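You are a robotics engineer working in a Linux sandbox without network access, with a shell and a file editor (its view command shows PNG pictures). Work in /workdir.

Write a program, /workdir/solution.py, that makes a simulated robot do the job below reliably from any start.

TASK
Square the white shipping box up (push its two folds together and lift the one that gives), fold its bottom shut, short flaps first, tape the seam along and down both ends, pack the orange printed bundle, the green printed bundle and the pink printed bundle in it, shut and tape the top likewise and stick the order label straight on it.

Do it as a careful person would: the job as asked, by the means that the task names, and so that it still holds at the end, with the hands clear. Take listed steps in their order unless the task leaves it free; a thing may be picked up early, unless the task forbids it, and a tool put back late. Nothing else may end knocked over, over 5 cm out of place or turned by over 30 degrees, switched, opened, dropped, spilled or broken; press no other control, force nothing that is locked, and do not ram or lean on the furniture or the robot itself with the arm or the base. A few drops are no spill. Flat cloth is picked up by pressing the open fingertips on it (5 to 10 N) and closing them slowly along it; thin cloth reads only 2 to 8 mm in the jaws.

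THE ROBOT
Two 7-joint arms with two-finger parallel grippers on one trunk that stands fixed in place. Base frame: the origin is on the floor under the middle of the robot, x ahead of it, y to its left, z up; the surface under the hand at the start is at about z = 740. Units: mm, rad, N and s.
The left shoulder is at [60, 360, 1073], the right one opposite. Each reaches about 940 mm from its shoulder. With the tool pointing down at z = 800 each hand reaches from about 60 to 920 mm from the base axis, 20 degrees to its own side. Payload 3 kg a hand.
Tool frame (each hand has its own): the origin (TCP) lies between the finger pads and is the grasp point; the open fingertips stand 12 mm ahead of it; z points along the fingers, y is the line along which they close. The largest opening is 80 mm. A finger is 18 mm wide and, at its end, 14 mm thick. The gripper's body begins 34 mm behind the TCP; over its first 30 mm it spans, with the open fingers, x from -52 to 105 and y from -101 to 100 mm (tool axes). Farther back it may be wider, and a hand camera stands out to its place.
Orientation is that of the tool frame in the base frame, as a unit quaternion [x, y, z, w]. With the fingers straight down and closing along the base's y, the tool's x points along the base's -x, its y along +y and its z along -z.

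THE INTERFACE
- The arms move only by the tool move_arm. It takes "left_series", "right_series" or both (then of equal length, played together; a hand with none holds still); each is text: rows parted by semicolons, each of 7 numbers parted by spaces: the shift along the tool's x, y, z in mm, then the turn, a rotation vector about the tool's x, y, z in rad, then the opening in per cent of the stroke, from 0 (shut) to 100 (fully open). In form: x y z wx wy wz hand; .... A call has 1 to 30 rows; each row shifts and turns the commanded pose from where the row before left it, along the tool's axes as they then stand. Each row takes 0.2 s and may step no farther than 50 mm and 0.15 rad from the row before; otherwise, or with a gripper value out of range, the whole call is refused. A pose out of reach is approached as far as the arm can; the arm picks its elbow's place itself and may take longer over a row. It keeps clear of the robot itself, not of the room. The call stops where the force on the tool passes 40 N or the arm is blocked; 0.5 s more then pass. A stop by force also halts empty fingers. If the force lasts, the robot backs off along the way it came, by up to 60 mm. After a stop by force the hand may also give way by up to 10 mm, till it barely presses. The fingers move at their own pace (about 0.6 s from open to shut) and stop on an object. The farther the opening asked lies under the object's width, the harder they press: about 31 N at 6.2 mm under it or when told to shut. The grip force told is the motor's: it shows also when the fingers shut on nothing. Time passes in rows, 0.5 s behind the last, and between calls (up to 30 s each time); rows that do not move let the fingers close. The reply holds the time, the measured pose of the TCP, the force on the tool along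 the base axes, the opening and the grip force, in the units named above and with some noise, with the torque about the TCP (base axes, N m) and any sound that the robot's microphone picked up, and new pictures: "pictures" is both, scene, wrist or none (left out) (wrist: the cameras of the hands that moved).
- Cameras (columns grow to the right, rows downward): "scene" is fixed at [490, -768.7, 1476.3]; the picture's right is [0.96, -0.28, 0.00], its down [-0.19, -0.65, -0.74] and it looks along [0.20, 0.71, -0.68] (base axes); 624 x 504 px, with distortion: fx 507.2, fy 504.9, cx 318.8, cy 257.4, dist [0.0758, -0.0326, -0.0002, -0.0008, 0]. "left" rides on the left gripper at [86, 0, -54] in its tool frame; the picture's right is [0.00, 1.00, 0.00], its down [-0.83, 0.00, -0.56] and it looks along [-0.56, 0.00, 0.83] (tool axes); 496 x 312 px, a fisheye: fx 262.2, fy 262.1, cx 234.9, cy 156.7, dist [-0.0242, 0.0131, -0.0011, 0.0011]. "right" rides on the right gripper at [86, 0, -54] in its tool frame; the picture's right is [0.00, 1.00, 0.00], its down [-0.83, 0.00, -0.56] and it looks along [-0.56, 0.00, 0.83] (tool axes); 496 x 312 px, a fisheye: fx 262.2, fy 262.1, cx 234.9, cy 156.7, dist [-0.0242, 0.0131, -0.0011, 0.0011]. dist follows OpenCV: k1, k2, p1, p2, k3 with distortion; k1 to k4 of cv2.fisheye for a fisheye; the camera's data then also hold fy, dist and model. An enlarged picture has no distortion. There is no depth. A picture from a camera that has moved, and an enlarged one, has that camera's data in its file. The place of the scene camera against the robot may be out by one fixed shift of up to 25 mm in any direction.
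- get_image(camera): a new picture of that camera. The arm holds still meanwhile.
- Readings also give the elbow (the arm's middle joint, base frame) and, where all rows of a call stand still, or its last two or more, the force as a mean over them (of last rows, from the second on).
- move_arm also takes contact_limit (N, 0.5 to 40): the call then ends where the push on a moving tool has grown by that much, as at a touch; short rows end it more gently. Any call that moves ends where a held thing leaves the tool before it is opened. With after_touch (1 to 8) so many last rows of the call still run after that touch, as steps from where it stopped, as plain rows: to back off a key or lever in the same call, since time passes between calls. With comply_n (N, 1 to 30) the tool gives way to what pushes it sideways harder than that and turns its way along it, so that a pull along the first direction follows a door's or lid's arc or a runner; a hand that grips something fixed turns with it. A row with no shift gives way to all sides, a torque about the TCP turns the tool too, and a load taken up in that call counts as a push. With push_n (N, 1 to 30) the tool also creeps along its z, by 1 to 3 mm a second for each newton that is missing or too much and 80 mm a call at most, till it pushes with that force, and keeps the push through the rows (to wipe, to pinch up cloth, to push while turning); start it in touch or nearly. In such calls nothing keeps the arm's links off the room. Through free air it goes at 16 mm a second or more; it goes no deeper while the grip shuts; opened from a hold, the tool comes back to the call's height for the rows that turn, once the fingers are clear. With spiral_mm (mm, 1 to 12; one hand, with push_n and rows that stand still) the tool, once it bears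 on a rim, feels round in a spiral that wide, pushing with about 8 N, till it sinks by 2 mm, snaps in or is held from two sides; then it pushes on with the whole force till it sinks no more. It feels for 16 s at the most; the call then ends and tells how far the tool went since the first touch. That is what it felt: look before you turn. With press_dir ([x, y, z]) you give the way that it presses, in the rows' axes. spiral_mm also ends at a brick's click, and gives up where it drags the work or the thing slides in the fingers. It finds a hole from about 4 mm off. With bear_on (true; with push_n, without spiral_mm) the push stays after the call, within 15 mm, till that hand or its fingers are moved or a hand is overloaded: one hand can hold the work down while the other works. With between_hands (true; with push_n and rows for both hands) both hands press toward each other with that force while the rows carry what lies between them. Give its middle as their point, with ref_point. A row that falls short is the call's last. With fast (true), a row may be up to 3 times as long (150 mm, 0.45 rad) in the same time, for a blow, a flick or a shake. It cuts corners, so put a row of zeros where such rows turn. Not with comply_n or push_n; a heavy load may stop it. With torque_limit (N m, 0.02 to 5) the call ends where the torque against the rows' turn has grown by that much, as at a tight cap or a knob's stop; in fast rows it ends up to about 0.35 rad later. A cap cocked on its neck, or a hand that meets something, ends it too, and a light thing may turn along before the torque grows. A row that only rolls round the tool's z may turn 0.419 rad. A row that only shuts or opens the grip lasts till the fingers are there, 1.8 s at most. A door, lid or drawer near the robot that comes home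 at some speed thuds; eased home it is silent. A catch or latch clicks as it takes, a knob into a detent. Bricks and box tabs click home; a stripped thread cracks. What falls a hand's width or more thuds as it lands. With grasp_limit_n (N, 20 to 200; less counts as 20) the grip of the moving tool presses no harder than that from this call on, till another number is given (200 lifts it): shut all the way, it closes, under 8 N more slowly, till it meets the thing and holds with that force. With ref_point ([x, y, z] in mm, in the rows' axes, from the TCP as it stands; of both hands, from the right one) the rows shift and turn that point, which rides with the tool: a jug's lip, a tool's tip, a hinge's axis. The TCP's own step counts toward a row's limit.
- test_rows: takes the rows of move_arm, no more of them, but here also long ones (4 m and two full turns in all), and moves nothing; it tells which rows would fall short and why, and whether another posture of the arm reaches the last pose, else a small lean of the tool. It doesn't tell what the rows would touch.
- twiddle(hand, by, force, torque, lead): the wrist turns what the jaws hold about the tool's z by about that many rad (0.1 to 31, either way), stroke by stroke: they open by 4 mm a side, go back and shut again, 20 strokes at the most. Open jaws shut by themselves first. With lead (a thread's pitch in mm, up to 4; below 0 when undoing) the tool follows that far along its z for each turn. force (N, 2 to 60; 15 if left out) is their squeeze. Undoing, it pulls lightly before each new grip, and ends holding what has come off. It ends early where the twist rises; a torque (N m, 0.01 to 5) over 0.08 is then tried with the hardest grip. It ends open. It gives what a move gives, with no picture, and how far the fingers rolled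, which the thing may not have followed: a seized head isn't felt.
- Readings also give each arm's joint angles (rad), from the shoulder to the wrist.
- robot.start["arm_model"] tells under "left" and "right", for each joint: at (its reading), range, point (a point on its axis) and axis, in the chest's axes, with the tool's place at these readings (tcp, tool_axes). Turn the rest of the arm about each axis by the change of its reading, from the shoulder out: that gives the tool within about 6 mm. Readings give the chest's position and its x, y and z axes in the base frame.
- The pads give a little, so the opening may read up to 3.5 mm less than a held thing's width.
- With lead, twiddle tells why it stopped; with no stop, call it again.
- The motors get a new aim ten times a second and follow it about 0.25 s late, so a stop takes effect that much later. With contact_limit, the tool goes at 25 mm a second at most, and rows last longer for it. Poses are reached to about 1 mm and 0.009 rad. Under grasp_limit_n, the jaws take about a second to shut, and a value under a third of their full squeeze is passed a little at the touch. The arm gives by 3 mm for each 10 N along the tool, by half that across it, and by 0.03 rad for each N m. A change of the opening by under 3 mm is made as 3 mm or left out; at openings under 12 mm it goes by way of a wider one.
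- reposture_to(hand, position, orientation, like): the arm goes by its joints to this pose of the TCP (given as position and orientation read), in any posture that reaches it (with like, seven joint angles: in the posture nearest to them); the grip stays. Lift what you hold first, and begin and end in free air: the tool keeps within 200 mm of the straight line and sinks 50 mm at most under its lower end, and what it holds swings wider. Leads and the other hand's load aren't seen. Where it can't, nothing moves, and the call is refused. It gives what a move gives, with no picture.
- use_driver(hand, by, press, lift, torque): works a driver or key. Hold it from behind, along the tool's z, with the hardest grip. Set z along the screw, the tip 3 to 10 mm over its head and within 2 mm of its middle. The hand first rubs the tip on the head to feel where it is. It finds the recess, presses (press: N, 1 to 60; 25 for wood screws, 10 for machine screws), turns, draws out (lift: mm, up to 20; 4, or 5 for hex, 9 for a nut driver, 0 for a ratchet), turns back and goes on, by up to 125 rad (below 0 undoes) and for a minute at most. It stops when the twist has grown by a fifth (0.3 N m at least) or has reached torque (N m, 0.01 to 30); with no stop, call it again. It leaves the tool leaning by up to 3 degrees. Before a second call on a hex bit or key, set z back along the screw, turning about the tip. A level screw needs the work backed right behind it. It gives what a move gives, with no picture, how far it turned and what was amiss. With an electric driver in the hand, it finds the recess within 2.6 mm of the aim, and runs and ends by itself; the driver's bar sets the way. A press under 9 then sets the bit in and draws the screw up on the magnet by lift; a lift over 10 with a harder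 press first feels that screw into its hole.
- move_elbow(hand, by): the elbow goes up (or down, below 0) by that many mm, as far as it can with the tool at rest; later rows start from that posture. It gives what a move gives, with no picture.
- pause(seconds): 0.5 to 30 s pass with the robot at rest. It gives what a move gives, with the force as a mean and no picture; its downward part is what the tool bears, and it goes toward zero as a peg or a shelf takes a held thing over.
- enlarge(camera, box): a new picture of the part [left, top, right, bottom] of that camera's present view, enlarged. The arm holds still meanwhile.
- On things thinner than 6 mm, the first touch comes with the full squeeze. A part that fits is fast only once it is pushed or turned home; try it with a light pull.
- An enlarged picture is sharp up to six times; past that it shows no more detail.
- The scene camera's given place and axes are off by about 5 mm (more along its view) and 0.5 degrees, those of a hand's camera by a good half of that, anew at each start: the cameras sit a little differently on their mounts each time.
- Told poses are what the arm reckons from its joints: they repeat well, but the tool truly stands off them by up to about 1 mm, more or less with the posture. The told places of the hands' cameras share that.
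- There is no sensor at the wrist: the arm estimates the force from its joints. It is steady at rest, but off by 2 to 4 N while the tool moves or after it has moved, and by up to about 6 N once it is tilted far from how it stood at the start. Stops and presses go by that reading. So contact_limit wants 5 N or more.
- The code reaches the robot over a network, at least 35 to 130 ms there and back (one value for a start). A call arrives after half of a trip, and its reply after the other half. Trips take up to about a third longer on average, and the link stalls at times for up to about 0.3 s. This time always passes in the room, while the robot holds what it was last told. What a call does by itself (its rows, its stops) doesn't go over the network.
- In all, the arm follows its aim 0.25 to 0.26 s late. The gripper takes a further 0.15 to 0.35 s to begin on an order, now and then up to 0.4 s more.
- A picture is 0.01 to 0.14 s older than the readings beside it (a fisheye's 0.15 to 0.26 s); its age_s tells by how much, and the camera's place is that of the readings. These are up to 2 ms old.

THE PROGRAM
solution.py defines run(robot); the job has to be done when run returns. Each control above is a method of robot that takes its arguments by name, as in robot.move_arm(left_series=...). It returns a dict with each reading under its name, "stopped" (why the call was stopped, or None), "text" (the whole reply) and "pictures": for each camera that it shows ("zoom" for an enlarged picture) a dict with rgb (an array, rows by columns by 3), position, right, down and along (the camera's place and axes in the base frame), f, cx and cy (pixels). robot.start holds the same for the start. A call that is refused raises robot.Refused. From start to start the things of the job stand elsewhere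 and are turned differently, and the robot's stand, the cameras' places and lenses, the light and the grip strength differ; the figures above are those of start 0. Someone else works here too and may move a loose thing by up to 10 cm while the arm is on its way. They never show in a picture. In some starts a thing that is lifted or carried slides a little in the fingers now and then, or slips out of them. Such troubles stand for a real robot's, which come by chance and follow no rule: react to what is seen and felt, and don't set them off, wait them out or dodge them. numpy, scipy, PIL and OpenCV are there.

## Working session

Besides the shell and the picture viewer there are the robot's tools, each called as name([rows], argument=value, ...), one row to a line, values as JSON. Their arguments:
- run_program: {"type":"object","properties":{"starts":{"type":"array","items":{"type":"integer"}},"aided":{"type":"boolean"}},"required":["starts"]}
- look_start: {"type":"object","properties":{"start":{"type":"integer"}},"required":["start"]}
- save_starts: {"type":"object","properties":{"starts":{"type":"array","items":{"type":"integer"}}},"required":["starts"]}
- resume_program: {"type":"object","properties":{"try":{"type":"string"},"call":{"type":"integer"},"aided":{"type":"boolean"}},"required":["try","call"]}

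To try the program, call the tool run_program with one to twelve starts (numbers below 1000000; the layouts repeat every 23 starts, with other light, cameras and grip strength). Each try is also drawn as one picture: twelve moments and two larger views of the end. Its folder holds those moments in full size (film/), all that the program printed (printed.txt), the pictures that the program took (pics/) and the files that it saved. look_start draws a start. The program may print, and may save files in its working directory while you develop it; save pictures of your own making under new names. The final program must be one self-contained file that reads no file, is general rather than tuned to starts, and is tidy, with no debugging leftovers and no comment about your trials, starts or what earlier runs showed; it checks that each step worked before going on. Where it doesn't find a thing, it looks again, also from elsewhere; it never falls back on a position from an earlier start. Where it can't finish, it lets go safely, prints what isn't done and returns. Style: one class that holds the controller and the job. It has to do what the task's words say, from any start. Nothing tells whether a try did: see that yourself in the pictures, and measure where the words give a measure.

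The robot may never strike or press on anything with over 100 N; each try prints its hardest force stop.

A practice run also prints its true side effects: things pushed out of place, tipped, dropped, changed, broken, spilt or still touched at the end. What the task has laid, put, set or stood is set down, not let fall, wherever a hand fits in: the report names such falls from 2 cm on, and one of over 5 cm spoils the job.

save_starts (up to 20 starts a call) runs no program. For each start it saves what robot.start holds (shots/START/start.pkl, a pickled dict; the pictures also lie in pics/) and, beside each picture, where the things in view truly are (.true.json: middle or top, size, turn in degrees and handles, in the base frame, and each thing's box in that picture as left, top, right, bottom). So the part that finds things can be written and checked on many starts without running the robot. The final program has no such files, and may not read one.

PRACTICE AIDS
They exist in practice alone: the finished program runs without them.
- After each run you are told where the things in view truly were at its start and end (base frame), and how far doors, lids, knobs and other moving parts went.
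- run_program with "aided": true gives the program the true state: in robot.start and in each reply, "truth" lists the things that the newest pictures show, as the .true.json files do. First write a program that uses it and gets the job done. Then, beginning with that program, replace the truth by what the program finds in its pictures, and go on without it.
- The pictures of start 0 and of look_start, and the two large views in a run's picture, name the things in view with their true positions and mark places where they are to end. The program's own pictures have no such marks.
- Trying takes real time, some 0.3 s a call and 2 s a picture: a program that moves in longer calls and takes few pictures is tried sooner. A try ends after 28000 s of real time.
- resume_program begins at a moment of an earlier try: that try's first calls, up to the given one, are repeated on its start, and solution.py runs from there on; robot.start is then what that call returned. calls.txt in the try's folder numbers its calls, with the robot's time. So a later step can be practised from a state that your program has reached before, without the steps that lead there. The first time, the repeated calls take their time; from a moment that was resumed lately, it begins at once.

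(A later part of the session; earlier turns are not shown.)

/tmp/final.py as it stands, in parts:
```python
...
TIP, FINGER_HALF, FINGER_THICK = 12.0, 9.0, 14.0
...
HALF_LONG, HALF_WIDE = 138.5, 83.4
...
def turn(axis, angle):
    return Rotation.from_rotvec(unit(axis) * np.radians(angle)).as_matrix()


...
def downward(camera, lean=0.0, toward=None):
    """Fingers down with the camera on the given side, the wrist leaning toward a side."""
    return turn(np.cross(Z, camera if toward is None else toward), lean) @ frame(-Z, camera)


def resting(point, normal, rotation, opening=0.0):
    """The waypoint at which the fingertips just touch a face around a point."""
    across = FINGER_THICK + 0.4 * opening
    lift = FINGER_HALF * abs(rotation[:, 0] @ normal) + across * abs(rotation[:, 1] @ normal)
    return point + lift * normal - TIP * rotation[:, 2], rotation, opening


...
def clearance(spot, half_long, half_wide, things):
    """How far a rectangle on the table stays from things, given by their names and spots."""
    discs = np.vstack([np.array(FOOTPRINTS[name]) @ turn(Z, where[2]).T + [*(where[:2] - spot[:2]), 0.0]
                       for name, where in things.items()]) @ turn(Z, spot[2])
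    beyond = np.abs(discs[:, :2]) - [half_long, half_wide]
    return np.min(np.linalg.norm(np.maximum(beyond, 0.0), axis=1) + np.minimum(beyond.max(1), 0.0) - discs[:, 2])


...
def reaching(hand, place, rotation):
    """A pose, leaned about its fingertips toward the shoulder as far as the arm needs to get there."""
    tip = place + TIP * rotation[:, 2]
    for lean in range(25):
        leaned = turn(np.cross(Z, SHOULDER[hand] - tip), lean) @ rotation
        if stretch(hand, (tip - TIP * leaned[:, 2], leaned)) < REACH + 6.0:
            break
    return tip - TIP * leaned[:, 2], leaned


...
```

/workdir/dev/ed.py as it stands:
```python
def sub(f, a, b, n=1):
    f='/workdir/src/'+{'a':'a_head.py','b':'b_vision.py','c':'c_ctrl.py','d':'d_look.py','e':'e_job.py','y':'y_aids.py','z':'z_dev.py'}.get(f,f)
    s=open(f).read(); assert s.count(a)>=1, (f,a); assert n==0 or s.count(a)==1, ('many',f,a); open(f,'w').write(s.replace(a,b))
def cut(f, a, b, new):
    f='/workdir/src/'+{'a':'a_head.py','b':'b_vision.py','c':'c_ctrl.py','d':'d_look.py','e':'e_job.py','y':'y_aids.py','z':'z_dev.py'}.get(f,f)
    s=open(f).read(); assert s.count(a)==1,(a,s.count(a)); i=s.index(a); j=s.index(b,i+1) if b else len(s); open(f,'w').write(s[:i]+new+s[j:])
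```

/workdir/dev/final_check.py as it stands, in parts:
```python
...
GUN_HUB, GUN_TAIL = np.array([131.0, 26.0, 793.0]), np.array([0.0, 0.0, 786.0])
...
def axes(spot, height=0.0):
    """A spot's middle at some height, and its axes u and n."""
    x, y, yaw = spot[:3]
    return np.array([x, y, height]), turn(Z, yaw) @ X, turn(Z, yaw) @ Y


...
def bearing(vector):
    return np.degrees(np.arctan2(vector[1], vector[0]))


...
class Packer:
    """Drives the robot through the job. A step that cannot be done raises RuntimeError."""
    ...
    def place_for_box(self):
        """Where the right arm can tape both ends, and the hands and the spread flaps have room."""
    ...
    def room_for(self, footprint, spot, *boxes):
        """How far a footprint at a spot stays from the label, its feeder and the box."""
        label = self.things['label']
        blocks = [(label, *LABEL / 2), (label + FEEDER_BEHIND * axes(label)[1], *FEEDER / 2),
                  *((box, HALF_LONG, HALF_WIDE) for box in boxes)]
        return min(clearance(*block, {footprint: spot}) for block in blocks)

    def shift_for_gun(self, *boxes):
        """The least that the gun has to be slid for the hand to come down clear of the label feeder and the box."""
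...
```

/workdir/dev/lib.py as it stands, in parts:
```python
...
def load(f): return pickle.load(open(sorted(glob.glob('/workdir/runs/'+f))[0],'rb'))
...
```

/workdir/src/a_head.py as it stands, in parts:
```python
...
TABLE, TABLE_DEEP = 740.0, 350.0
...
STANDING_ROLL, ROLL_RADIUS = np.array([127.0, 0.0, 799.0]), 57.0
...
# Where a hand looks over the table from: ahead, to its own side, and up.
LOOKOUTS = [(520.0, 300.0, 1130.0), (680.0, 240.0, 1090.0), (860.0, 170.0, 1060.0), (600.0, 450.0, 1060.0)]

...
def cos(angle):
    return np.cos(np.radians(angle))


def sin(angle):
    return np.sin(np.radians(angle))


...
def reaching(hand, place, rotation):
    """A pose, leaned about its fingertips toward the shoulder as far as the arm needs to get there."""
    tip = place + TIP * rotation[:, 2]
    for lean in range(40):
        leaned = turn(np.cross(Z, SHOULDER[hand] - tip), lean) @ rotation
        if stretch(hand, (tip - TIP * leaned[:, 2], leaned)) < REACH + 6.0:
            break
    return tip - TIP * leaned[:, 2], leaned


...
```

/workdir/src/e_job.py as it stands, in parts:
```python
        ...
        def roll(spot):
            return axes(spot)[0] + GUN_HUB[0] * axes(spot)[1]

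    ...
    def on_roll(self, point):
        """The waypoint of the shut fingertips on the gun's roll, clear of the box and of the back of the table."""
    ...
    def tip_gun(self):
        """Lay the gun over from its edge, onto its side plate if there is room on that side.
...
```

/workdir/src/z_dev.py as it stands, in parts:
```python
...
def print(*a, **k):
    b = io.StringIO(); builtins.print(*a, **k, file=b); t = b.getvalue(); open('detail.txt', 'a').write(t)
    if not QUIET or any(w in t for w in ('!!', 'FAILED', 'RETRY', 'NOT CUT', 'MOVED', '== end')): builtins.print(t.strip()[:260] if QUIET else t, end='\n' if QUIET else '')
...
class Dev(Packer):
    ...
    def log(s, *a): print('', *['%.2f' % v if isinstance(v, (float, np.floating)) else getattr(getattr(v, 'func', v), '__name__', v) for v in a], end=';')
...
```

```bash
cd /workdir; sed -n 1,75p src/e_job.py; echo ...; sed -n 180,215p src/e_job.py; echo ...; sed -n 325,625p src/e_job.py
```

```text
    # ------------------------------------------------------------ squaring up

    def place_for_flat(self):
        def merit(spot):
            way = [self.box + (spot - self.box) * part for part in np.linspace(0.1, 1.0, 10)]
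            room = min(clearance(spot, 215.0, 70.0, self.things), 55.0)
            tightest = min(10.0, *(clearance(on, 215.0, 126.0, self.things) for on in way))
            return room + 3 * tightest - abs(spot[1] - 20.0) / 10

        return max((np.array([self.table_edge + 77.0, y, -90.0]) for y in np.arange(-180.0, 160.0, 5.0)), key=merit)

    def lay_out(self):
        """Slide the flat box under two fingertips to where both folds are free."""
        def press(hand, spot, height):
            centre, u, _ = axes(spot, height)
            return resting(centre - SIDE[hand] * 120.0 * u, Z, downward(-SIDE[hand] * u))

        for _ in range(4):
            self.follow_things()
            goal = self.place_for_flat()
            if np.all(np.abs(self.box - goal) < [12.0, 20.0, 3.0]):
                return
            self.travel(900.0, *(press(hand, self.box, 770.0) for hand in HANDS))
            self.both(press, [(self.box, 770.0)])
            self.both(press, [(self.box, TABLE + 4.0)], step=5.0, settle=2)
            self.both(press, [(goal, TABLE + 4.0)], step=8.0, swing=2.0, settle=1)
            self.both(press, [(goal, 770.0)], step=10.0)
            self.box = goal
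            self.look_at_box('flat')
        raise RuntimeError('the flat box does not slide into place')

    def open_flat(self):
        """Push the folds together, lift the one that gives and bend the creases past square."""
        if self.state == 'flat':
            self.lay_out()
        centre, u, _ = axes(self.box, TABLE + 3.0)
        first = max(2.0, self.corner)
        hinge = centre + (LONG - WIDE * cos(first)) / 2 * u

        def on_fold(hand, long_up, short_up, squeeze, lean=0.0, slide=0.0, lift=0.0):
            pivot = hinge + slide * u + lift * Z
            short = cos(short_up) * u + sin(short_up) * Z
            folds = {'left': pivot + LONG * (sin(long_up) * Z - cos(long_up) * u), 'right': pivot + WIDE * short}
            inward = SIDE[hand] * unit(folds['right'] - folds['left'])
            spread = long_up + short_up
            point = folds[hand] + (squeeze - 1.2 * CARD * sin(spread / 2)) * inward
            if hand == 'left':
                rotation, above_tip = downward(-u, lean), 1.0
                point = point + np.interp(spread, [60, 100], [0, 8]) * short
            else:
                rotation, above_tip = downward(u, np.interp(spread, [100, 142], [0, 13])), 4.0
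            return point + rotation @ [FINGER_HALF, 0.0, above_tip - TIP], rotation, 0.0

        rising = [(0, 6, 10), (0, 12, 9), (0, 20, 6), (4, 22, 6)]
        lifting = [(10, 30, 3), (15, 35, 3), (25, 45, 3, 10, 10), (35, 55, 3, 20, 25), (42, 65, 3, 28, 35),
                   (46, 74, 3, 35, 35), (50, 80, 3, 40, 35), (55, 87, 3, 47, 35)]
        self.both(on_fold, [(0, first, -9, 0, 0, 120 + first), (0, first, -9, 0, 0, 30)])
        self.both(on_fold, [(0, first, -9)], step=8.0)
        self.both(on_fold, [(0, first, 10)], step=3.0, settle=1)
        for stages, step in (rising, 4.0), (lifting, 8.0):
            ahead = [stage for stage in stages if stage[0] + stage[1] > first]
            self.both(on_fold, ahead or [(0, first, 10)], step=step)
        self.trace('open130')
        self.keep_bent(30)
        self.both(on_fold, [(49, 84, 2, 41, 35), (42, 81, 2, 35, 35), (30, 77, 2, 28, 35), (20, 73, 2, 20, 35),
                            (10, 69, 2, 12, 35), (1, 65, 2, 8, 35)], step=8.0, settle=1)
        self.trace('down')
        self.move(left=shifted(self.aim['left'], -14 * u), right=on_fold('right', 1, 65, -12, 0, 35), step=4.0)
        self.move(left=shifted(self.aim['left'], 200 * Z - 10 * u),
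                  right=shifted(self.aim['right'], 30 * u + 150 * Z), step=20.0)
        self.trace('free')
        self.box = np.array([*(hinge - 70.0 * u)[:2], self.box[2]])

    @staticmethod
    def clamp(point, outward, axis, roll, tilt):
...
        """Where the right arm can tape both ends, and the hands and the spread flaps have room."""
        def cost(spot):
            crowding = (max(0.0, 18.0 - clearance(spot, HALF_LONG, HALF_WIDE, self.things))
                        + max(0.0, 10.0 - clearance(spot, LONG / 2, HALF_WIDE + FLAP, {'gun': gun}))
                        + max(0.0, self.things['gun'][1] + 243.0 - spot[1]))
            return (sum(self.grasp_for(colour, self.things[colour], spot)[0] for colour in COLOURS)
                    + 8 * crowding + abs(spot[1] + 70.0) / 5)

        def turned(x, y):
            arm = [x, y] - SHOULDER['right'][:2]
            return np.array([x, y, bearing(arm) - 41.0 - max(0.0, np.linalg.norm(arm) - 690.0) / 6])

        gun = self.things['gun'] + self.shift_for_gun('gun')
        ahead = np.clip(655.0, self.table_edge + 110.0, self.table_edge + 130.0)
        return min((turned(ahead, aside) for aside in np.arange(-140.0, 41.0, 10.0)), key=cost)

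    def carry_box(self):
        """Carry the upturned box by its long flaps to where the rest of the job is done."""
        def carry():
            self.take_long_flaps(90.0)
            self.put_down = self.leave_long_flaps
            way = np.linspace(self.box, goal, 15)
            self.both(self.on_long_flap, [(spot, 90.0, 984.0, 0.0) for spot in way], step=20.0)
            self.box = goal.copy()
            self.release()

        def arrived():
            self.look_at_box('half shut')
            return np.all(np.abs(self.box - goal) < [12.0, 15.0, 4.0])

        self.go_home()
        for hand in HANDS:
            self.look(hand)
            self.follow_things()
        self.look_at_box('half shut')
        goal = self.place_for_box()
...
    def gun_route(self):
        """The way from the lying gun to where it hangs head down by the box; the jaws stay level."""
        centre, u, n = axes(self.box, 1150.0)
        start, end = self.on_gun(300.0), centre + 147.0 * u - 96.0 * n
        route = [self.on_gun(20.0), start]
        for part, yawed, pitch in (0.3, 0.35, 0), (0.6, 0.7, 0), (0.8, 0.9, 15), (1, 1, 35), (1, 1, 90):
            yaw = (1 - yawed) * self.things['gun'][2] + yawed * (self.box[2] - 90.0)
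            route.append((start[0] + (end - start[0]) * part, turn(Z, yaw) @ turn(Y, pitch) @ downward(-X, GUN_LEAN)))
        return route

    def room_for(self, footprint, spot, *boxes):
        """How far a footprint at a spot stays from the label, its feeder and the box."""
        label = self.things['label']
        blocks = [(label, *LABEL / 2), (label + FEEDER_BEHIND * axes(label)[1], *FEEDER / 2),
                  *((box, HALF_LONG, HALF_WIDE) for box in boxes)]
        return min(clearance(*block, {footprint: spot}) for block in blocks)

    def shift_for_gun(self, lying, *boxes):
        """The least that the gun has to be slid for the hand to come down clear of the label feeder and the box.

        A fallen gun must also come out of the back of the table; if no short slide will do, it goes toward its place.
        """
        def room(footprint, shift):
            return self.room_for(footprint, gun + shift, *boxes)

        def roll(spot):
            return axes(spot)[0] + GUN_HUB[0] * axes(spot)[1]

        gun = self.things['gun']
        place = roll(self.gun_place if self.gun_taken else gun)
        tight, deepest = min(3.0, room(lying, 0.0)), max(self.table_edge + 300.0, place[0] + 20.0)
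        for distance, angle in product(range(0, 160, 4), range(90, 271, 30)):
            shift = distance * turn(Z, angle) @ axes(gun)[1]
            if (self.table_edge + 80.0 < roll(gun + shift)[0] < deepest and room('hand on ' + lying, shift) > 3.0
                    and all(room(lying, part * shift) >= tight for part in (0.1, 0.4, 0.7, 1.0))):
                return shift
        if np.linalg.norm(place - roll(gun)) < 20.0:
            raise RuntimeError('there is no room for the hand at the tape gun')
        return 0.7 * (place - roll(gun))

    def on_roll(self, point):
        """The waypoint of the shut fingertips on the gun's roll, clear of the box and of the back of the table."""
        def room(heading):
            hand = {'hand': np.array([*point[:2], heading])}
            back = np.array([self.table_edge + TABLE_DEEP + 300.0, 0.0, 0.0])
            return min(20.0, clearance(self.box, HALF_LONG, HALF_WIDE, hand), clearance(back, 200.0, 2000.0, hand))

        camera = turn(Z, max(self.box[2] + np.arange(90.0, -31.0, -15.0), key=room)) @ -X
        return resting(point, Z, reaching('right', point + TIP * Z, downward(camera))[1])

    def tip_gun(self):
        """Lay the gun over from its edge, onto its side plate if there is room on that side.

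        A push would only slide it, so the fingertips press on the rim of the roll and swing it round its foot.
        """
        gun, height = self.things['gun'], STANDING_ROLL[2] + ROLL_RADIUS
        centre, u, n = axes(gun, height)
        way = max((n, -n), key=lambda side: min(0.0, self.room_for('gun', gun + 40.0 * side, self.box)))
        press = self.on_roll(centre + STANDING_ROLL[0] * u + 21.0 * way)
        self.travel(930.0, right=press)
        self.press('right', 120.0, 8.0)
        self.move(right=[shifted(self.aim['right'], (height - TABLE) * (sin(over) * way + (cos(over) - 1.0) * Z))
                         for over in range(5, 45, 5)], step=5.0, settle=2, contact_limit=20)

    def level_gun(self):
        """Squeeze the handle of a gun that rests askew, which rolls it level unless it stands on its edge."""
        on_handle = self.on_gun(0.0, 90.0, 55.0)
        self.travel(900.0, right=on_handle)
        if self.move(right=on_handle, step=5.0, settle=1, contact_limit=12, may_stop=True):
            self.grip(0.0, 'right')
        if not self.holds('right', GUN_HANDLE):
            self.grip(90.0, 'right')
            self.rise(930.0, 'right')
            self.tip_gun()

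    def right_gun(self):
        """Turn the fallen gun over: held lightly by the handle's end, it swings through between the jaws."""
        def on_end(spot, camera, up, ahead=0.0, lean=0.0):
            centre, u, _ = axes(spot, GUN_HEIGHT + up)
            return centre + (GUN_END + ahead) * u, downward(camera * u, lean)

        fallen, place = self.things['gun'], self.gun_place
        self.travel(900.0, right=(*on_end(fallen, -1, 0.0), 70.0))
        self.move(right=on_end(fallen, -1, 60.0))
        self.move(right=on_end(fallen, -1, 0.0), step=5.0, settle=1, contact_limit=12)
        self.grip(0.0, 'right', grasp_limit_n=24)
        if not self.holds('right', GUN_HANDLE):
            raise RuntimeError('the tape gun is not in the fingers')
        self.trace('end')
        self.move(right=on_end(fallen, -1, 380.0, 60.0), step=12.0, settle=1)
        self.trace('hung')
        self.move(right=on_end(place, -1, 380.0, 60.0, 60.0), step=15.0, swing=5.0, settle=2)
        self.trace('leaned')
        self.travel(1100.0, right=on_end(place, 1, 380.0, 150.0), step=15.0, swing=6.0)
        self.trace('turned')
        self.move(right=[on_end(place, 1, GUN_SWING * sin(angle), GUN_SWING * (1 - cos(angle)))
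                         for angle in range(70, -1, -10)], step=10.0, settle=1)
        self.trace('laid')
        self.things['gun'] = place

    def make_room_at_gun(self):
        """Find the gun, right it if it has fallen, and slide it by its roll until the hand has room at the handle."""
        for _ in range(9):
            self.look_at('gun', 1030.0)
            gun, askew = self.things['gun'], self.seen_as['gun'] is askew_gun_model
            lying, up = ('gun', 1) if self.seen_as['gun'] is gun_model else ('overturned gun', -1)
            shift = np.zeros(3) if askew else self.shift_for_gun(lying, self.box)
            if lying == 'gun' and not shift.any():
                return
            with suppress(RuntimeError):
                if shift.any():
                    hub = axes(gun)[0] + turn(Z, gun[2]) @ (GUN_HUB * [1, up, 1])
                    self.drag('gun', 'right', self.on_roll(hub), shift + 5.0 * unit(shift))
                elif askew:
                    self.level_gun()
                else:
                    self.right_gun()
            self.grip(70.0, 'right', grasp_limit_n=200)
        raise RuntimeError('the tape gun cannot be laid ready')

    def grip_gun(self):
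        """Shut the right hand on the gun's handle; tell whether it is in the fingers."""
        self.make_room_at_gun()
        self.travel(900.0, right=self.on_gun(0.0, 70.0, 9.0))
        if not (self.move(right=self.on_gun(50.0, back=9.0), settle=1, may_stop=True) and self.sees_gun_below()
                and self.move(right=self.on_gun(0.0, back=9.0), step=5.0, settle=1, contact_limit=12, may_stop=True)):
            return False
        self.grip(36.0, 'right')
        self.move(right=self.on_gun(0.0, back=-4.0), step=2.0, settle=1, may_stop=True)
        self.trace('at gun', False)
        self.grip(0.0, 'right')
        in_hand = downward(-X, GUN_LEAN).T
        self.held = in_hand @ (ROLLER - GUN_GRIP), in_hand
        return self.holds('right', GUN_HANDLE)

    def fetch_gun(self, end):
        """Bring the gun, anew if it slips, while the left hand keeps the flaps down.

        Any stop of the right hand also slackens the left, which therefore takes up its hold again.
        """
        hold = self.aim['left']
        for _ in range(5):
            self.go_home('right')
            self.move(left=hold, step=3.0)
            if self.gun_taken:
                # A falling gun may have shifted the box.
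                self.make_room_at_gun()
                self.move(left=hold, step=3.0)
                self.look_at_held_flaps(end)
                self.go_home('right')
            if self.grip_gun():
                self.gun_place = self.gun_place if self.gun_taken else self.things['gun']
                self.put_down, self.gun_taken = self.lay_gun, True
                if self.move(right=self.gun_route(), step=15.0, swing=5.0, settle=1, may_stop=True):
                    self.true_up('right')
                    self.move(left=hold, step=3.0, settle=1)
                    return
                self.release()
            self.move(left=hold, right=(None, None, 70.0), step=2.0, settle=4, may_stop=True)
        raise RuntimeError('the tape gun does not stay in the hand')

    def lay_gun(self):
        """Lay the gun down at its place, if it is still in the hand."""
        self.things['gun'] = self.gun_place
        route = self.gun_route()[::-1]
        for attempt in range(3):
            if not self.holds('right', GUN_HANDLE):
                break
            nearest = Rotation.from_matrix([self.aim['right'][1].T @ stage[1] for stage in route]).magnitude().argmin()
            self.rise(1060.0, 'right', step=15.0, may_stop=True)
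            if attempt:
                self.repose('right', self.on_gun(340.0), 'home')
            if self.move(right=route[-2 if attempt else nearest:], step=15.0, swing=5.0, may_stop=True):
                self.move(right=self.on_gun(0.0), step=4.0, settle=1, may_stop=True)
                break
        self.grip(70.0, 'right')
        self.held = self.put_down = None
        self.rise(900.0, 'right', step=25.0)

    def return_gun(self):
        """Put the gun back, picking it up first if it has slipped on the way."""
        self.log_gun()
        if self.held is None and not self.grip_gun():
            raise RuntimeError('the tape gun is not in the fingers')
        self.lay_gun()

    def with_gun(self, end, along, up, lean=0.0, twist=0.0):
        """The waypoint that puts the roller's axis over the seam.

        Lean tips the handle toward the robot. Twist turns the hand further about itself, which loads
        the roller against a wall even where the handle pries the jaws apart.
        """
        centre, u, n = axes(self.box, CREASES[end][1] + CARD / 2)
        rotation = turn(n, -lean) @ frame(-n, -Z) @ self.held[1].T
        return centre + along * u + up * Z - rotation @ self.held[0], turn(n, -twist) @ rotation

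    def roller(self, end):
        """How far along the seam and how high over it the roller is, by the pose that the arm tells."""
        (place, rotation), (centre, u, _) = self.pose('right'), axes(self.box, CREASES[end][1] + CARD / 2)
        return (place + rotation @ self.held[0] - centre) @ np.column_stack([u, Z])

    def tape_far_end(self, end):
        """Stick the tape to the far end and roll it up over the edge."""
        at, face, n = partial(self.with_gun, end), HALF_LONG + ROLLER_RADIUS, axes(self.box)[2]
        lean = next((lean for lean in range(-8, 8, 2) if stretch('right', at(face + 10, -TAPE_END, lean)) < REACH), 8)
        self.move(right=at(face + 12, 30), step=15.0, swing=5.0)
        for enough in 0.85, 1.1, 1.4:
            self.move(right=at(face + 12, -TAPE_END, lean), step=12.0, swing=4.0)
            self.move(right=at(face + 6, -TAPE_END, lean), step=5.0, settle=2)
            self.heard, free = '', self.torque('right') @ n
            for twist in np.linspace(0.0, -10.0 * enough, 5):
                self.move(right=at(face - 7, -TAPE_END, lean, twist), step=3.0, swing=1.0, settle=2)
                if free - self.torque('right') @ n > enough:
                    break
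            self.move(right=at(face - 7, -8, lean, twist), step=3.0)
            self.log('far %d' % lean, twist, free - self.torque('right') @ n, self.heard.replace('rip', 'r').replace(', ', ''))
            if self.hears('rip'):
                self.move(right=[at(face - 7, 4, lean / 2), at(face - 7, 20), at(HALF_LONG - 10, 20)],
                          step=3.0, swing=2.0, settle=2)
                return
            self.move(right=at(face + 12, -8, lean), step=5.0, swing=2.0)
        raise RuntimeError('the tape does not stick to the far end')

    def tape_seam(self, end):
        """Roll along the seam, with the left hand going round behind the roller.

        The height at which the roller meets the flaps tells how far the gun has crept in the jaws.
        """
        at, free, height = partial(self.with_gun, end), self.force('right')[2], 20.0
        while self.force('right')[2] - free < 6.0:
            height -= 2.0
            if height < -6.0:
                raise RuntimeError('the tape gun does not meet the flaps')
            self.move(right=at(HALF_LONG - 10, height), settle=2)
        crept = self.roller(end)[1] - ROLLER_RADIUS + 0.4
        self.log('crept', crept, self.force('right')[2] - free)
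        self.held = self.held[0] + crept * self.held[1][:, 0], self.held[1]
        self.move(right=at(75, 8.5, -6), step=8.0, swing=2.0)
        self.move(left=[shifted(self.aim['left'], shift) for shift in (30 * Z, 60 * Z + 200 * axes(self.box)[2])])
        self.hold_box_top(end, 10.0)
        self.log(self.heard.replace('rip', 'r').replace(', ', ''))
        self.heard = ''
        stages = (0, 0), (-40, 10), (-80, 20), (3 - HALF_LONG, 30)
        self.move(right=[at(along, 8.5 - lean / 25, lean) for along, lean in stages], step=8.0)
        self.log(self.heard.replace('rip', 'r').replace(', ', ''))
        if self.hears('snap') or not self.hears('rip'):
            raise RuntimeError('the tape does not run along the seam')

    def tape_near_end(self, end):
        """Swing the handle down round the near edge and roll the tape down; return how far in the roller is pushed."""
        at, face, u = partial(self.with_gun, end), -HALF_LONG - ROLLER_RADIUS, axes(self.box)[1]
        swung = [at(3 - HALF_LONG - 22 * sin(over), 21 * cos(over) - 11, np.interp(over, [0, 90], [30, END_LEAN]))
                 for over in range(15, 91, 15)]
        self.move(right=swung, step=12.0, swing=4.0, settle=2)
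        for enough in 6.0, 8.0, 10.0:
            self.heard, free = '', self.force('right') @ u
            for push in range(1, 14, 2):
                self.move(right=at(face + push, -11, END_LEAN), step=3.0, settle=2)
                if free - self.force('right') @ u > enough:
                    break
            self.heard = ''
            self.move(right=at(face + push + 1, -TAPE_END, END_LEAN), step=3.0, settle=2)
            self.log('near', push, free - self.force('right') @ u, self.roller(end)[1], self.heard.replace('rip', 'r').replace(', ', ''))
            if self.hears('rip'):
                return push
            self.move(right=[at(face - 7, up, END_LEAN) for up in (-TAPE_END, -11)], step=5.0, settle=2)
        raise RuntimeError('the tape does not stick to the near end')

    def cut_tape(self, end, push):
        """Tip the blade against the near end until the tape is heard to part."""
        at, along = partial(self.with_gun, end), push - 1 - HALF_LONG - ROLLER_RADIUS
        self.move(right=at(along, 2 - TAPE_END, 46), step=10.0, swing=3.0, settle=2)
        self.heard = ''
        for lean, twist in (40, 0), (38, 3), (37, 6), (36, 9), (35, 12), (32, 12):
            self.move(right=at(along, 2 - TAPE_END, lean, twist), step=10.0, swing=3.0, settle=2)
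            if 'snap' in self.heard:
                break
        self.log('cut at' if 'snap' in self.heard else 'NOT CUT', lean)
        self.move(right=at(along - 50, 2 - TAPE_END, lean), step=5.0, swing=2.0)
        self.leave_box_top()
        self.move(right=[at(along - 50, 60, lean), at(-100, 70, 15)], step=15.0, swing=5.0)
        if not self.hears('snap'):
            raise RuntimeError('the tape is not cut')

    def tape(self, end):
        """Run one strip up the far end, along the seam and down the near end, and cut it."""
        self.fetch_gun(end)
        self.log_gun()
        self.tape_far_end(end)
        self.tape_seam(end)
        self.cut_tape(end, self.tape_near_end(end))
        try:
            self.persist(self.return_gun, self.sees_gun_back)
            self.gun_taken = False
        except RuntimeError as error:
            print('Could not put the tape gun back: %s.' % error)
            self.let_go()
        self.look_at_box(end + ' shut')
        if not self.sees_tape(end):
            raise RuntimeError('the tape is not seen along the seam')
```

```bash
cd /workdir/dev; cat ed.py; python3 - <<'E'
import pickle
L=pickle.load(open('layouts.pkl','rb'))
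print(type(L))
k=list(L)[0] if isinstance(L,dict) else 0
print(k, L[k])
E
sed -n 283,297p ../src/b_vision.py
```

```text
def sub(f, a, b, n=1):
    f='/workdir/src/'+{'a':'a_head.py','b':'b_vision.py','c':'c_ctrl.py','d':'d_look.py','e':'e_job.py','y':'y_aids.py','z':'z_dev.py'}.get(f,f)
    s=open(f).read(); assert s.count(a)>=1, (f,a); assert n==0 or s.count(a)==1, ('many',f,a); open(f,'w').write(s.replace(a,b))
def cut(f, a, b, new):
    f='/workdir/src/'+{'a':'a_head.py','b':'b_vision.py','c':'c_ctrl.py','d':'d_look.py','e':'e_job.py','y':'y_aids.py','z':'z_dev.py'}.get(f,f)
    s=open(f).read(); assert s.count(a)==1,(a,s.count(a)); i=s.index(a); j=s.index(b,i+1) if b else len(s); open(f,'w').write(s[:i]+new+s[j:])
<class 'dict'>
0 {'things': {'orange': array([728., 265.,   1.]), 'green': array([734., 340.,  -1.]), 'pink': array([692., 502., 147.]), 'gun': array([ 649., -347.,    2.]), 'label': array([ 773., -465.,    0.])}, 'box': array([703., -10., -90.]), 'edge': np.float64(528.0)}
    'spread': (partial(long_flaps_model, 'top'), 78.0, 12.0, 0.55, 1090.0),
    'top ajar': (partial(long_flaps_model, 'top'), -35.0, 25.0, 0.35, 1090.0),
    'top shut': (shut_model, CREASES['top'][1] + CARD / 2, 0.0, 0.65, 1020.0),
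}
# The things on the table: model and least match for each way to lie, and the middle and spans of where they may be.
OVERTURNED = [(partial(overturned_model, width, TABLE + height), 0.55) for width, height in SECTIONS]
THINGS = {
    'gun': ([(gun_model, 0.68), (overturned_gun_model, 0.77), (askew_gun_model, 0.62)],
            (720.0, -300.0, 0.0), (250.0, 350.0, 180.0)),
    'label': ([(label_model, 0.5)], (800.0, -520.0, 0.0), (220.0, 220.0, 45.0)),
    **{colour: ([(partial(bundle_model, colour), 0.38), *OVERTURNED], (770.0, 230.0, 0.0), (230.0, 470.0, 90.0))
       for colour in COLOURS},
}
```

```bash
cd /workdir/dev; python3 - <<'E'
import pickle, numpy as np
L=pickle.load(open('layouts.pkl','rb'))
for k,v in L.items():
    g=v['things']['gun']; r=g[:2]+131*np.array([np.cos(np.radians(g[2])),np.sin(np.radians(g[2]))])
    print(k,g,'roll',r.round(),'from edge',round(r[0]-v['edge']), 'handle from edge', round(g[0]-v['edge']))
E
```

```text
0 [ 649. -347.    2.] roll [ 780. -342.] from edge 252 handle from edge 121
1 [ 699.4        -426.4          -0.91200174] roll [ 830. -428.] from edge 302 handle from edge 171
2 [ 660. -332.    5.] roll [ 791. -321.] from edge 265 handle from edge 135
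3 [ 648. -372.   -1.] roll [ 779. -374.] from edge 250 handle from edge 119
4 [ 708.4        -247.6          -2.48727748] roll [ 839. -253.] from edge 311 handle from edge 180
5 [ 680. -378.    2.] roll [ 811. -373.] from edge 234 handle from edge 103
6 [ 699. -347.    2.] roll [ 830. -342.] from edge 255 handle from edge 124
7 [ 713.6        -290.2          15.00657416] roll [ 840. -256.] from edge 265 handle from edge 139
8 [ 638. -303.    0.] roll [ 769. -303.] from edge 242 handle from edge 111
9 [ 649. -347.    2.] roll [ 780. -342.] from edge 253 handle from edge 122
10 [ 687. -270.    5.] roll [ 818. -259.] from edge 290 handle from edge 160
11 [ 646. -304.   -6.] roll [ 776. -318.] from edge 248 handle from edge 117
12 [ 680. -369.    4.] roll [ 811. -360.] from edge 234 handle from edge 103
13 [ 649. -397.    2.] roll [ 780. -392.] from edge 253 handle from edge 122
14 [ 699. -397.    2.] roll [ 830. -392.] from edge 253 handle from edge 122
15 [ 649. -397.    2.] roll [ 780. -392.] from edge 253 handle from edge 122
16 [ 799.         -445.4          -4.39419022] roll [ 930. -455.] from edge 353 handle from edge 222
17 [ 693.4        -409.           12.68511517] roll [ 821. -380.] from edge 246 handle from edge 118
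18 [ 684.6        -302.           13.51420767] roll [ 812. -271.] from edge 235 handle from edge 108
19 [ 707. -351.   -9.] roll [ 836. -371.] from edge 260 handle from edge 131
```

```bash
cd /workdir/dev; cat > tmp_e.py <<'E'
from ed import *
sub('a','for lean in range(40):','for lean in range(25):')
sub('a',"LOOKOUTS = [(520.0, 300.0, 1130.0), (680.0, 240.0, 1090.0), (860.0, 170.0, 1060.0), (600.0, 450.0, 1060.0)]",
        "LOOKOUTS = [(520.0, 300.0, 1130.0), (680.0, 240.0, 1090.0), (600.0, 450.0, 1060.0)]")
sub('e',"A fallen gun must also come out of the back of the table; if no short slide will do, it goes toward its place.",
        "A fallen gun must also come out of the back of the table.")
sub('e',"""        if np.linalg.norm(place - roll(gun)) < 20.0:
            raise RuntimeError('there is no room for the hand at the tape gun')
        return 0.7 * (place - roll(gun))
""","""        raise RuntimeError('there is no room for the hand at the tape gun')
""")
cut('e',"    def on_roll(self, point):","    def tip_gun(self):",'''    def on_roll(self, point, shift):
        """The waypoint of the shut fingertips on the gun's roll, from which they can shift it clear of the box."""
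        def leaned(heading):
            return reaching('right', point + TIP * Z, downward(turn(Z, heading) @ -X))[1]

        def room(heading):
            body = point - 100.0 * leaned(heading)[:, 2]
            hands = [{'hand': np.array([*place[:2], heading])} for place in (body, body + shift)]
            back = np.array([self.table_edge + TABLE_DEEP + 350.0, 0.0, 0.0])
            return min(20.0, *(clearance(*block, hand) for hand in hands
                               for block in ((self.box, HALF_LONG, HALF_WIDE), (back, 200.0, 2000.0))))

        heading = max(self.box[2] + np.arange(90.0, -31.0, -15.0), key=room)
        self.log('roll room', heading - self.box[2], room(heading))
        if room(heading) < 0.0:
            raise RuntimeError('there is no room for the hand on the roll of the tape gun')
        return resting(point, Z, leaned(heading))

''')
sub('e',"press = self.on_roll(centre + STANDING_ROLL[0] * u + 21.0 * way)","press = self.on_roll(centre + STANDING_ROLL[0] * u + 21.0 * way, 40.0 * way)")
sub('e',"self.on_roll(hub), shift + 5.0","self.on_roll(hub, shift), shift + 5.0")
E
python3 tmp_e.py; cat final.py; cat mk.py | head -40
```

```text
import glob, re, sys
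src = ''.join(open(f).read().rstrip('\n') + '\n\n' + '\n' * ('c_' in f[-9:-6] and 0) for f in sorted(glob.glob('/workdir/src/[a-x]_*.py')))
lines = [l for l in src.split('\n') if not re.match(r'\s*self\.(trace|log|log_\w+)\(', l)]
src = '\n'.join(lines).rstrip('\n') + '\n\n\ndef run(robot):\n    Packer(robot).work()\n'
src = re.sub(r'\n{3,}(    [#@d])', r'\n\n\1', src)
src = re.sub(r'\n{2,}(class |def |# ------)', r'\n\n\n\1', src)
compile(src, 'solution.py', 'exec'); assert 'self.log' not in src and 'self.trace' not in src
open(sys.argv[1] if len(sys.argv) > 1 else '/workdir/solution.py', 'w').write(src); print(len(src.split('\n')), 'lines')
import sys, glob, pickle
# usage: mk.py [stop=..] [resume=try:step] [trace=0/1] [aids=0/1]
o = dict(a.split('=') for a in sys.argv[1:])
src = ''.join(open(f).read() for f in sorted(glob.glob('/workdir/src/[a-x]_*.py')))
res = tuple(o['resume'].split(':')) if 'resume' in o else None
dev = open('/workdir/src/z_dev.py').read().replace('#AIDS', open('/workdir/src/y_aids.py').read() + open('/workdir/src/y_exp.py').read())
src += '\nRESUME = %r\nSTOP = %r\nTRACE = %s\nGUNLOG = %s\nQUIET = %s\n' % (res, o.get('stop'), o.get('trace', '0'), o.get('gunlog', '0'), o.get('quiet', '0')) + open('/workdir/dev/steps.py').read() + dev
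open('/workdir/solution.py', 'w').write(src); compile(src, 'solution.py', 'exec')
if res: print('resume', res[0], 'call', pickle.load(open('/workdir/runs/%s/at_%s.pkl' % res, 'rb'))[0])
```

```bash
cd /workdir/dev; cat > tmp_e.py <<'E'
from ed import *
cut('e',"    def on_roll(self, point, shift):","    def tip_gun(self):",'''    def on_roll(self, point, shift):
        """The waypoint of the shut fingertips on the gun's roll, from which they can shift it clear of the box."""
        def leaned(heading):
            return reaching('right', point + TIP * Z, downward(turn(Z, heading) @ -X))[1]

        def room(block, heading):
            body = point - 100.0 * leaned(heading)[:, 2]
            return min(clearance(*block, {'hand': np.array([*place[:2], heading])}) for place in (body, body + shift))

        box = self.box, HALF_LONG, HALF_WIDE
        back = np.array([self.table_edge + TABLE_DEEP + 300.0, 0.0, 0.0]), 200.0, 2000.0
        best = max(self.box[2] + np.arange(90.0, -31.0, -15.0),
                   key=lambda heading: min(20.0, room(box, heading), max(1.0, room(back, heading))))
        self.log('roll room', best - self.box[2], room(box, best), room(back, best))
        if room(box, best) < 0.0:
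            raise RuntimeError('there is no room for the hand on the roll of the tape gun')
        return resting(point, Z, leaned(best))

''')
E
python3 tmp_e.py; python3 final.py final_check.py; cat > k24.py <<'E'
import pickle, numpy as np, itertools
exec(open('final_check.py').read())
L=pickle.load(open('layouts.pkl','rb'))
rng=np.random.default_rng(0)
bad=0;n=0
for k,v in L.items():
  for t in range(6):
    p=Packer.__new__(Packer); p.things={a:b.copy() for a,b in v['things'].items()}; p.table_edge=v['edge']; p.gun_taken=False; p.box=v['box']
    if t: 
        a=rng.uniform(0,6.28); d=rng.uniform(30,100); p.things['gun'][:2]+=d*np.array([np.cos(a),np.sin(a)])
        if p.room_for('gun',p.things['gun'])<0: continue
    try:
        p.box=p.place_for_box()
        s=p.shift_for_gun('gun',p.box)
        if s.any():
            n+=1
            g=p.things['gun']; hub=axes(g)[0]+turn(Z,g[2])@GUN_HUB
            w=p.on_roll(hub,s); print(k,t,'shift',s.round(),'lean',round(np.degrees(np.arccos(-w[1][2,2]))),'head',round(bearing(-w[1][:,0])-p.box[2]))
    except RuntimeError as e: print(k,t,'ERR',e,p.things['gun'].round(),p.box.round()); bad+=1
print(n,bad)
E
time python3 k24.py
```

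```text
1775 lines
0 0 shift [-17.  27.   0.] lean 0 head 90
0 2 shift [-1. 36.  0.] lean 0 head 90
1 0 shift [0. 4. 0.] lean 0 head 90
1 1 shift [ 0. 28.  0.] lean 0 head 90
1 2 shift [ 0. 24.  0.] lean 0 head 75
1 3 shift [ 1. 44.  0.] lean 0 head 90
1 4 shift [ 1. 48.  0.] lean 7 head 45
2 4 shift [-1.  8.  0.] lean 10 head 45
3 0 shift [ 0. 12.  0.] lean 0 head 90
3 1 shift [-25.  45.   0.] lean 0 head 90
3 5 shift [ 0. 20.  0.] lean 0 head 90
4 0 shift [ 1. 12.  0.] lean 0 head 90
6 0 shift [-17.  27.   0.] lean 0 head 90
6 2 shift [-0.  8.  0.] lean 11 head 90
7 5 shift [-35.   9.   0.] lean 12 head 0
8 1 shift [ 0. 52.  0.] lean 0 head 90
8 4 shift [ 0. 80.  0.] lean 0 head 90
9 0 shift [-17.  27.   0.] lean 0 head 90
9 2 shift [-1. 36.  0.] lean 5 head 30
9 3 shift [-2. 60.  0.] lean 6 head 30
10 0 shift [-2. 20.  0.] lean 0 head 90
10 1 shift [-1.  8.  0.] lean 0 head 90
10 5 shift [-1.  8.  0.] lean 14 head 30
11 1 shift [-6.  5.  0.] lean 0 head 90
11 2 shift [ 3. 28.  0.] lean 0 head 90
11 3 shift [ 6. 60.  0.] lean 0 head 90
11 4 shift [1. 8. 0.] lean 0 head 90
11 5 shift [ 3. 24.  0.] lean 0 head 90
12 4 shift [-1. 20.  0.] lean 0 head 90
13 0 shift [-17.  27.   0.] lean 0 head 90
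13 5 shift [-2. 60.  0.] lean 0 head 90
14 0 shift [-17.  27.   0.] lean 0 head 90
14 4 shift [-1. 24.  0.] lean 16 head 91
15 0 shift [-17.  27.   0.] lean 0 head 90
15 1 shift [-1. 40.  0.] lean 0 head 90
15 2 shift [-0. 12.  0.] lean 0 head 90
15 4 shift [-2. 60.  0.] lean 0 head 90
15 5 shift [-2. 68.  0.] lean 0 head 90
16 0 shift [ 1. 16.  0.] lean 22 head 91
16 2 shift [1. 8. 0.] lean 0 head 90
16 3 shift [ 6. 72.  0.] lean 24 head 63
17 0 shift [-2.  8.  0.] lean 0 head 90
17 3 shift [-17.  74.   0.] lean 7 head 90
17 5 shift [-12.  55.   0.] lean 10 head 90
18 1 shift [-3.  3.  0.] lean 0 head 90
45 0
real	3m26.317s
user	3m26.375s
sys	0m0.060s
```

```bash
cd /workdir; python3 dev/final.py; awk 'length>120' solution.py; python3 -m pyflakes solution.py 2>/dev/null; cp solution.py dev/final_v146.py
```

```text
1775 lines
```

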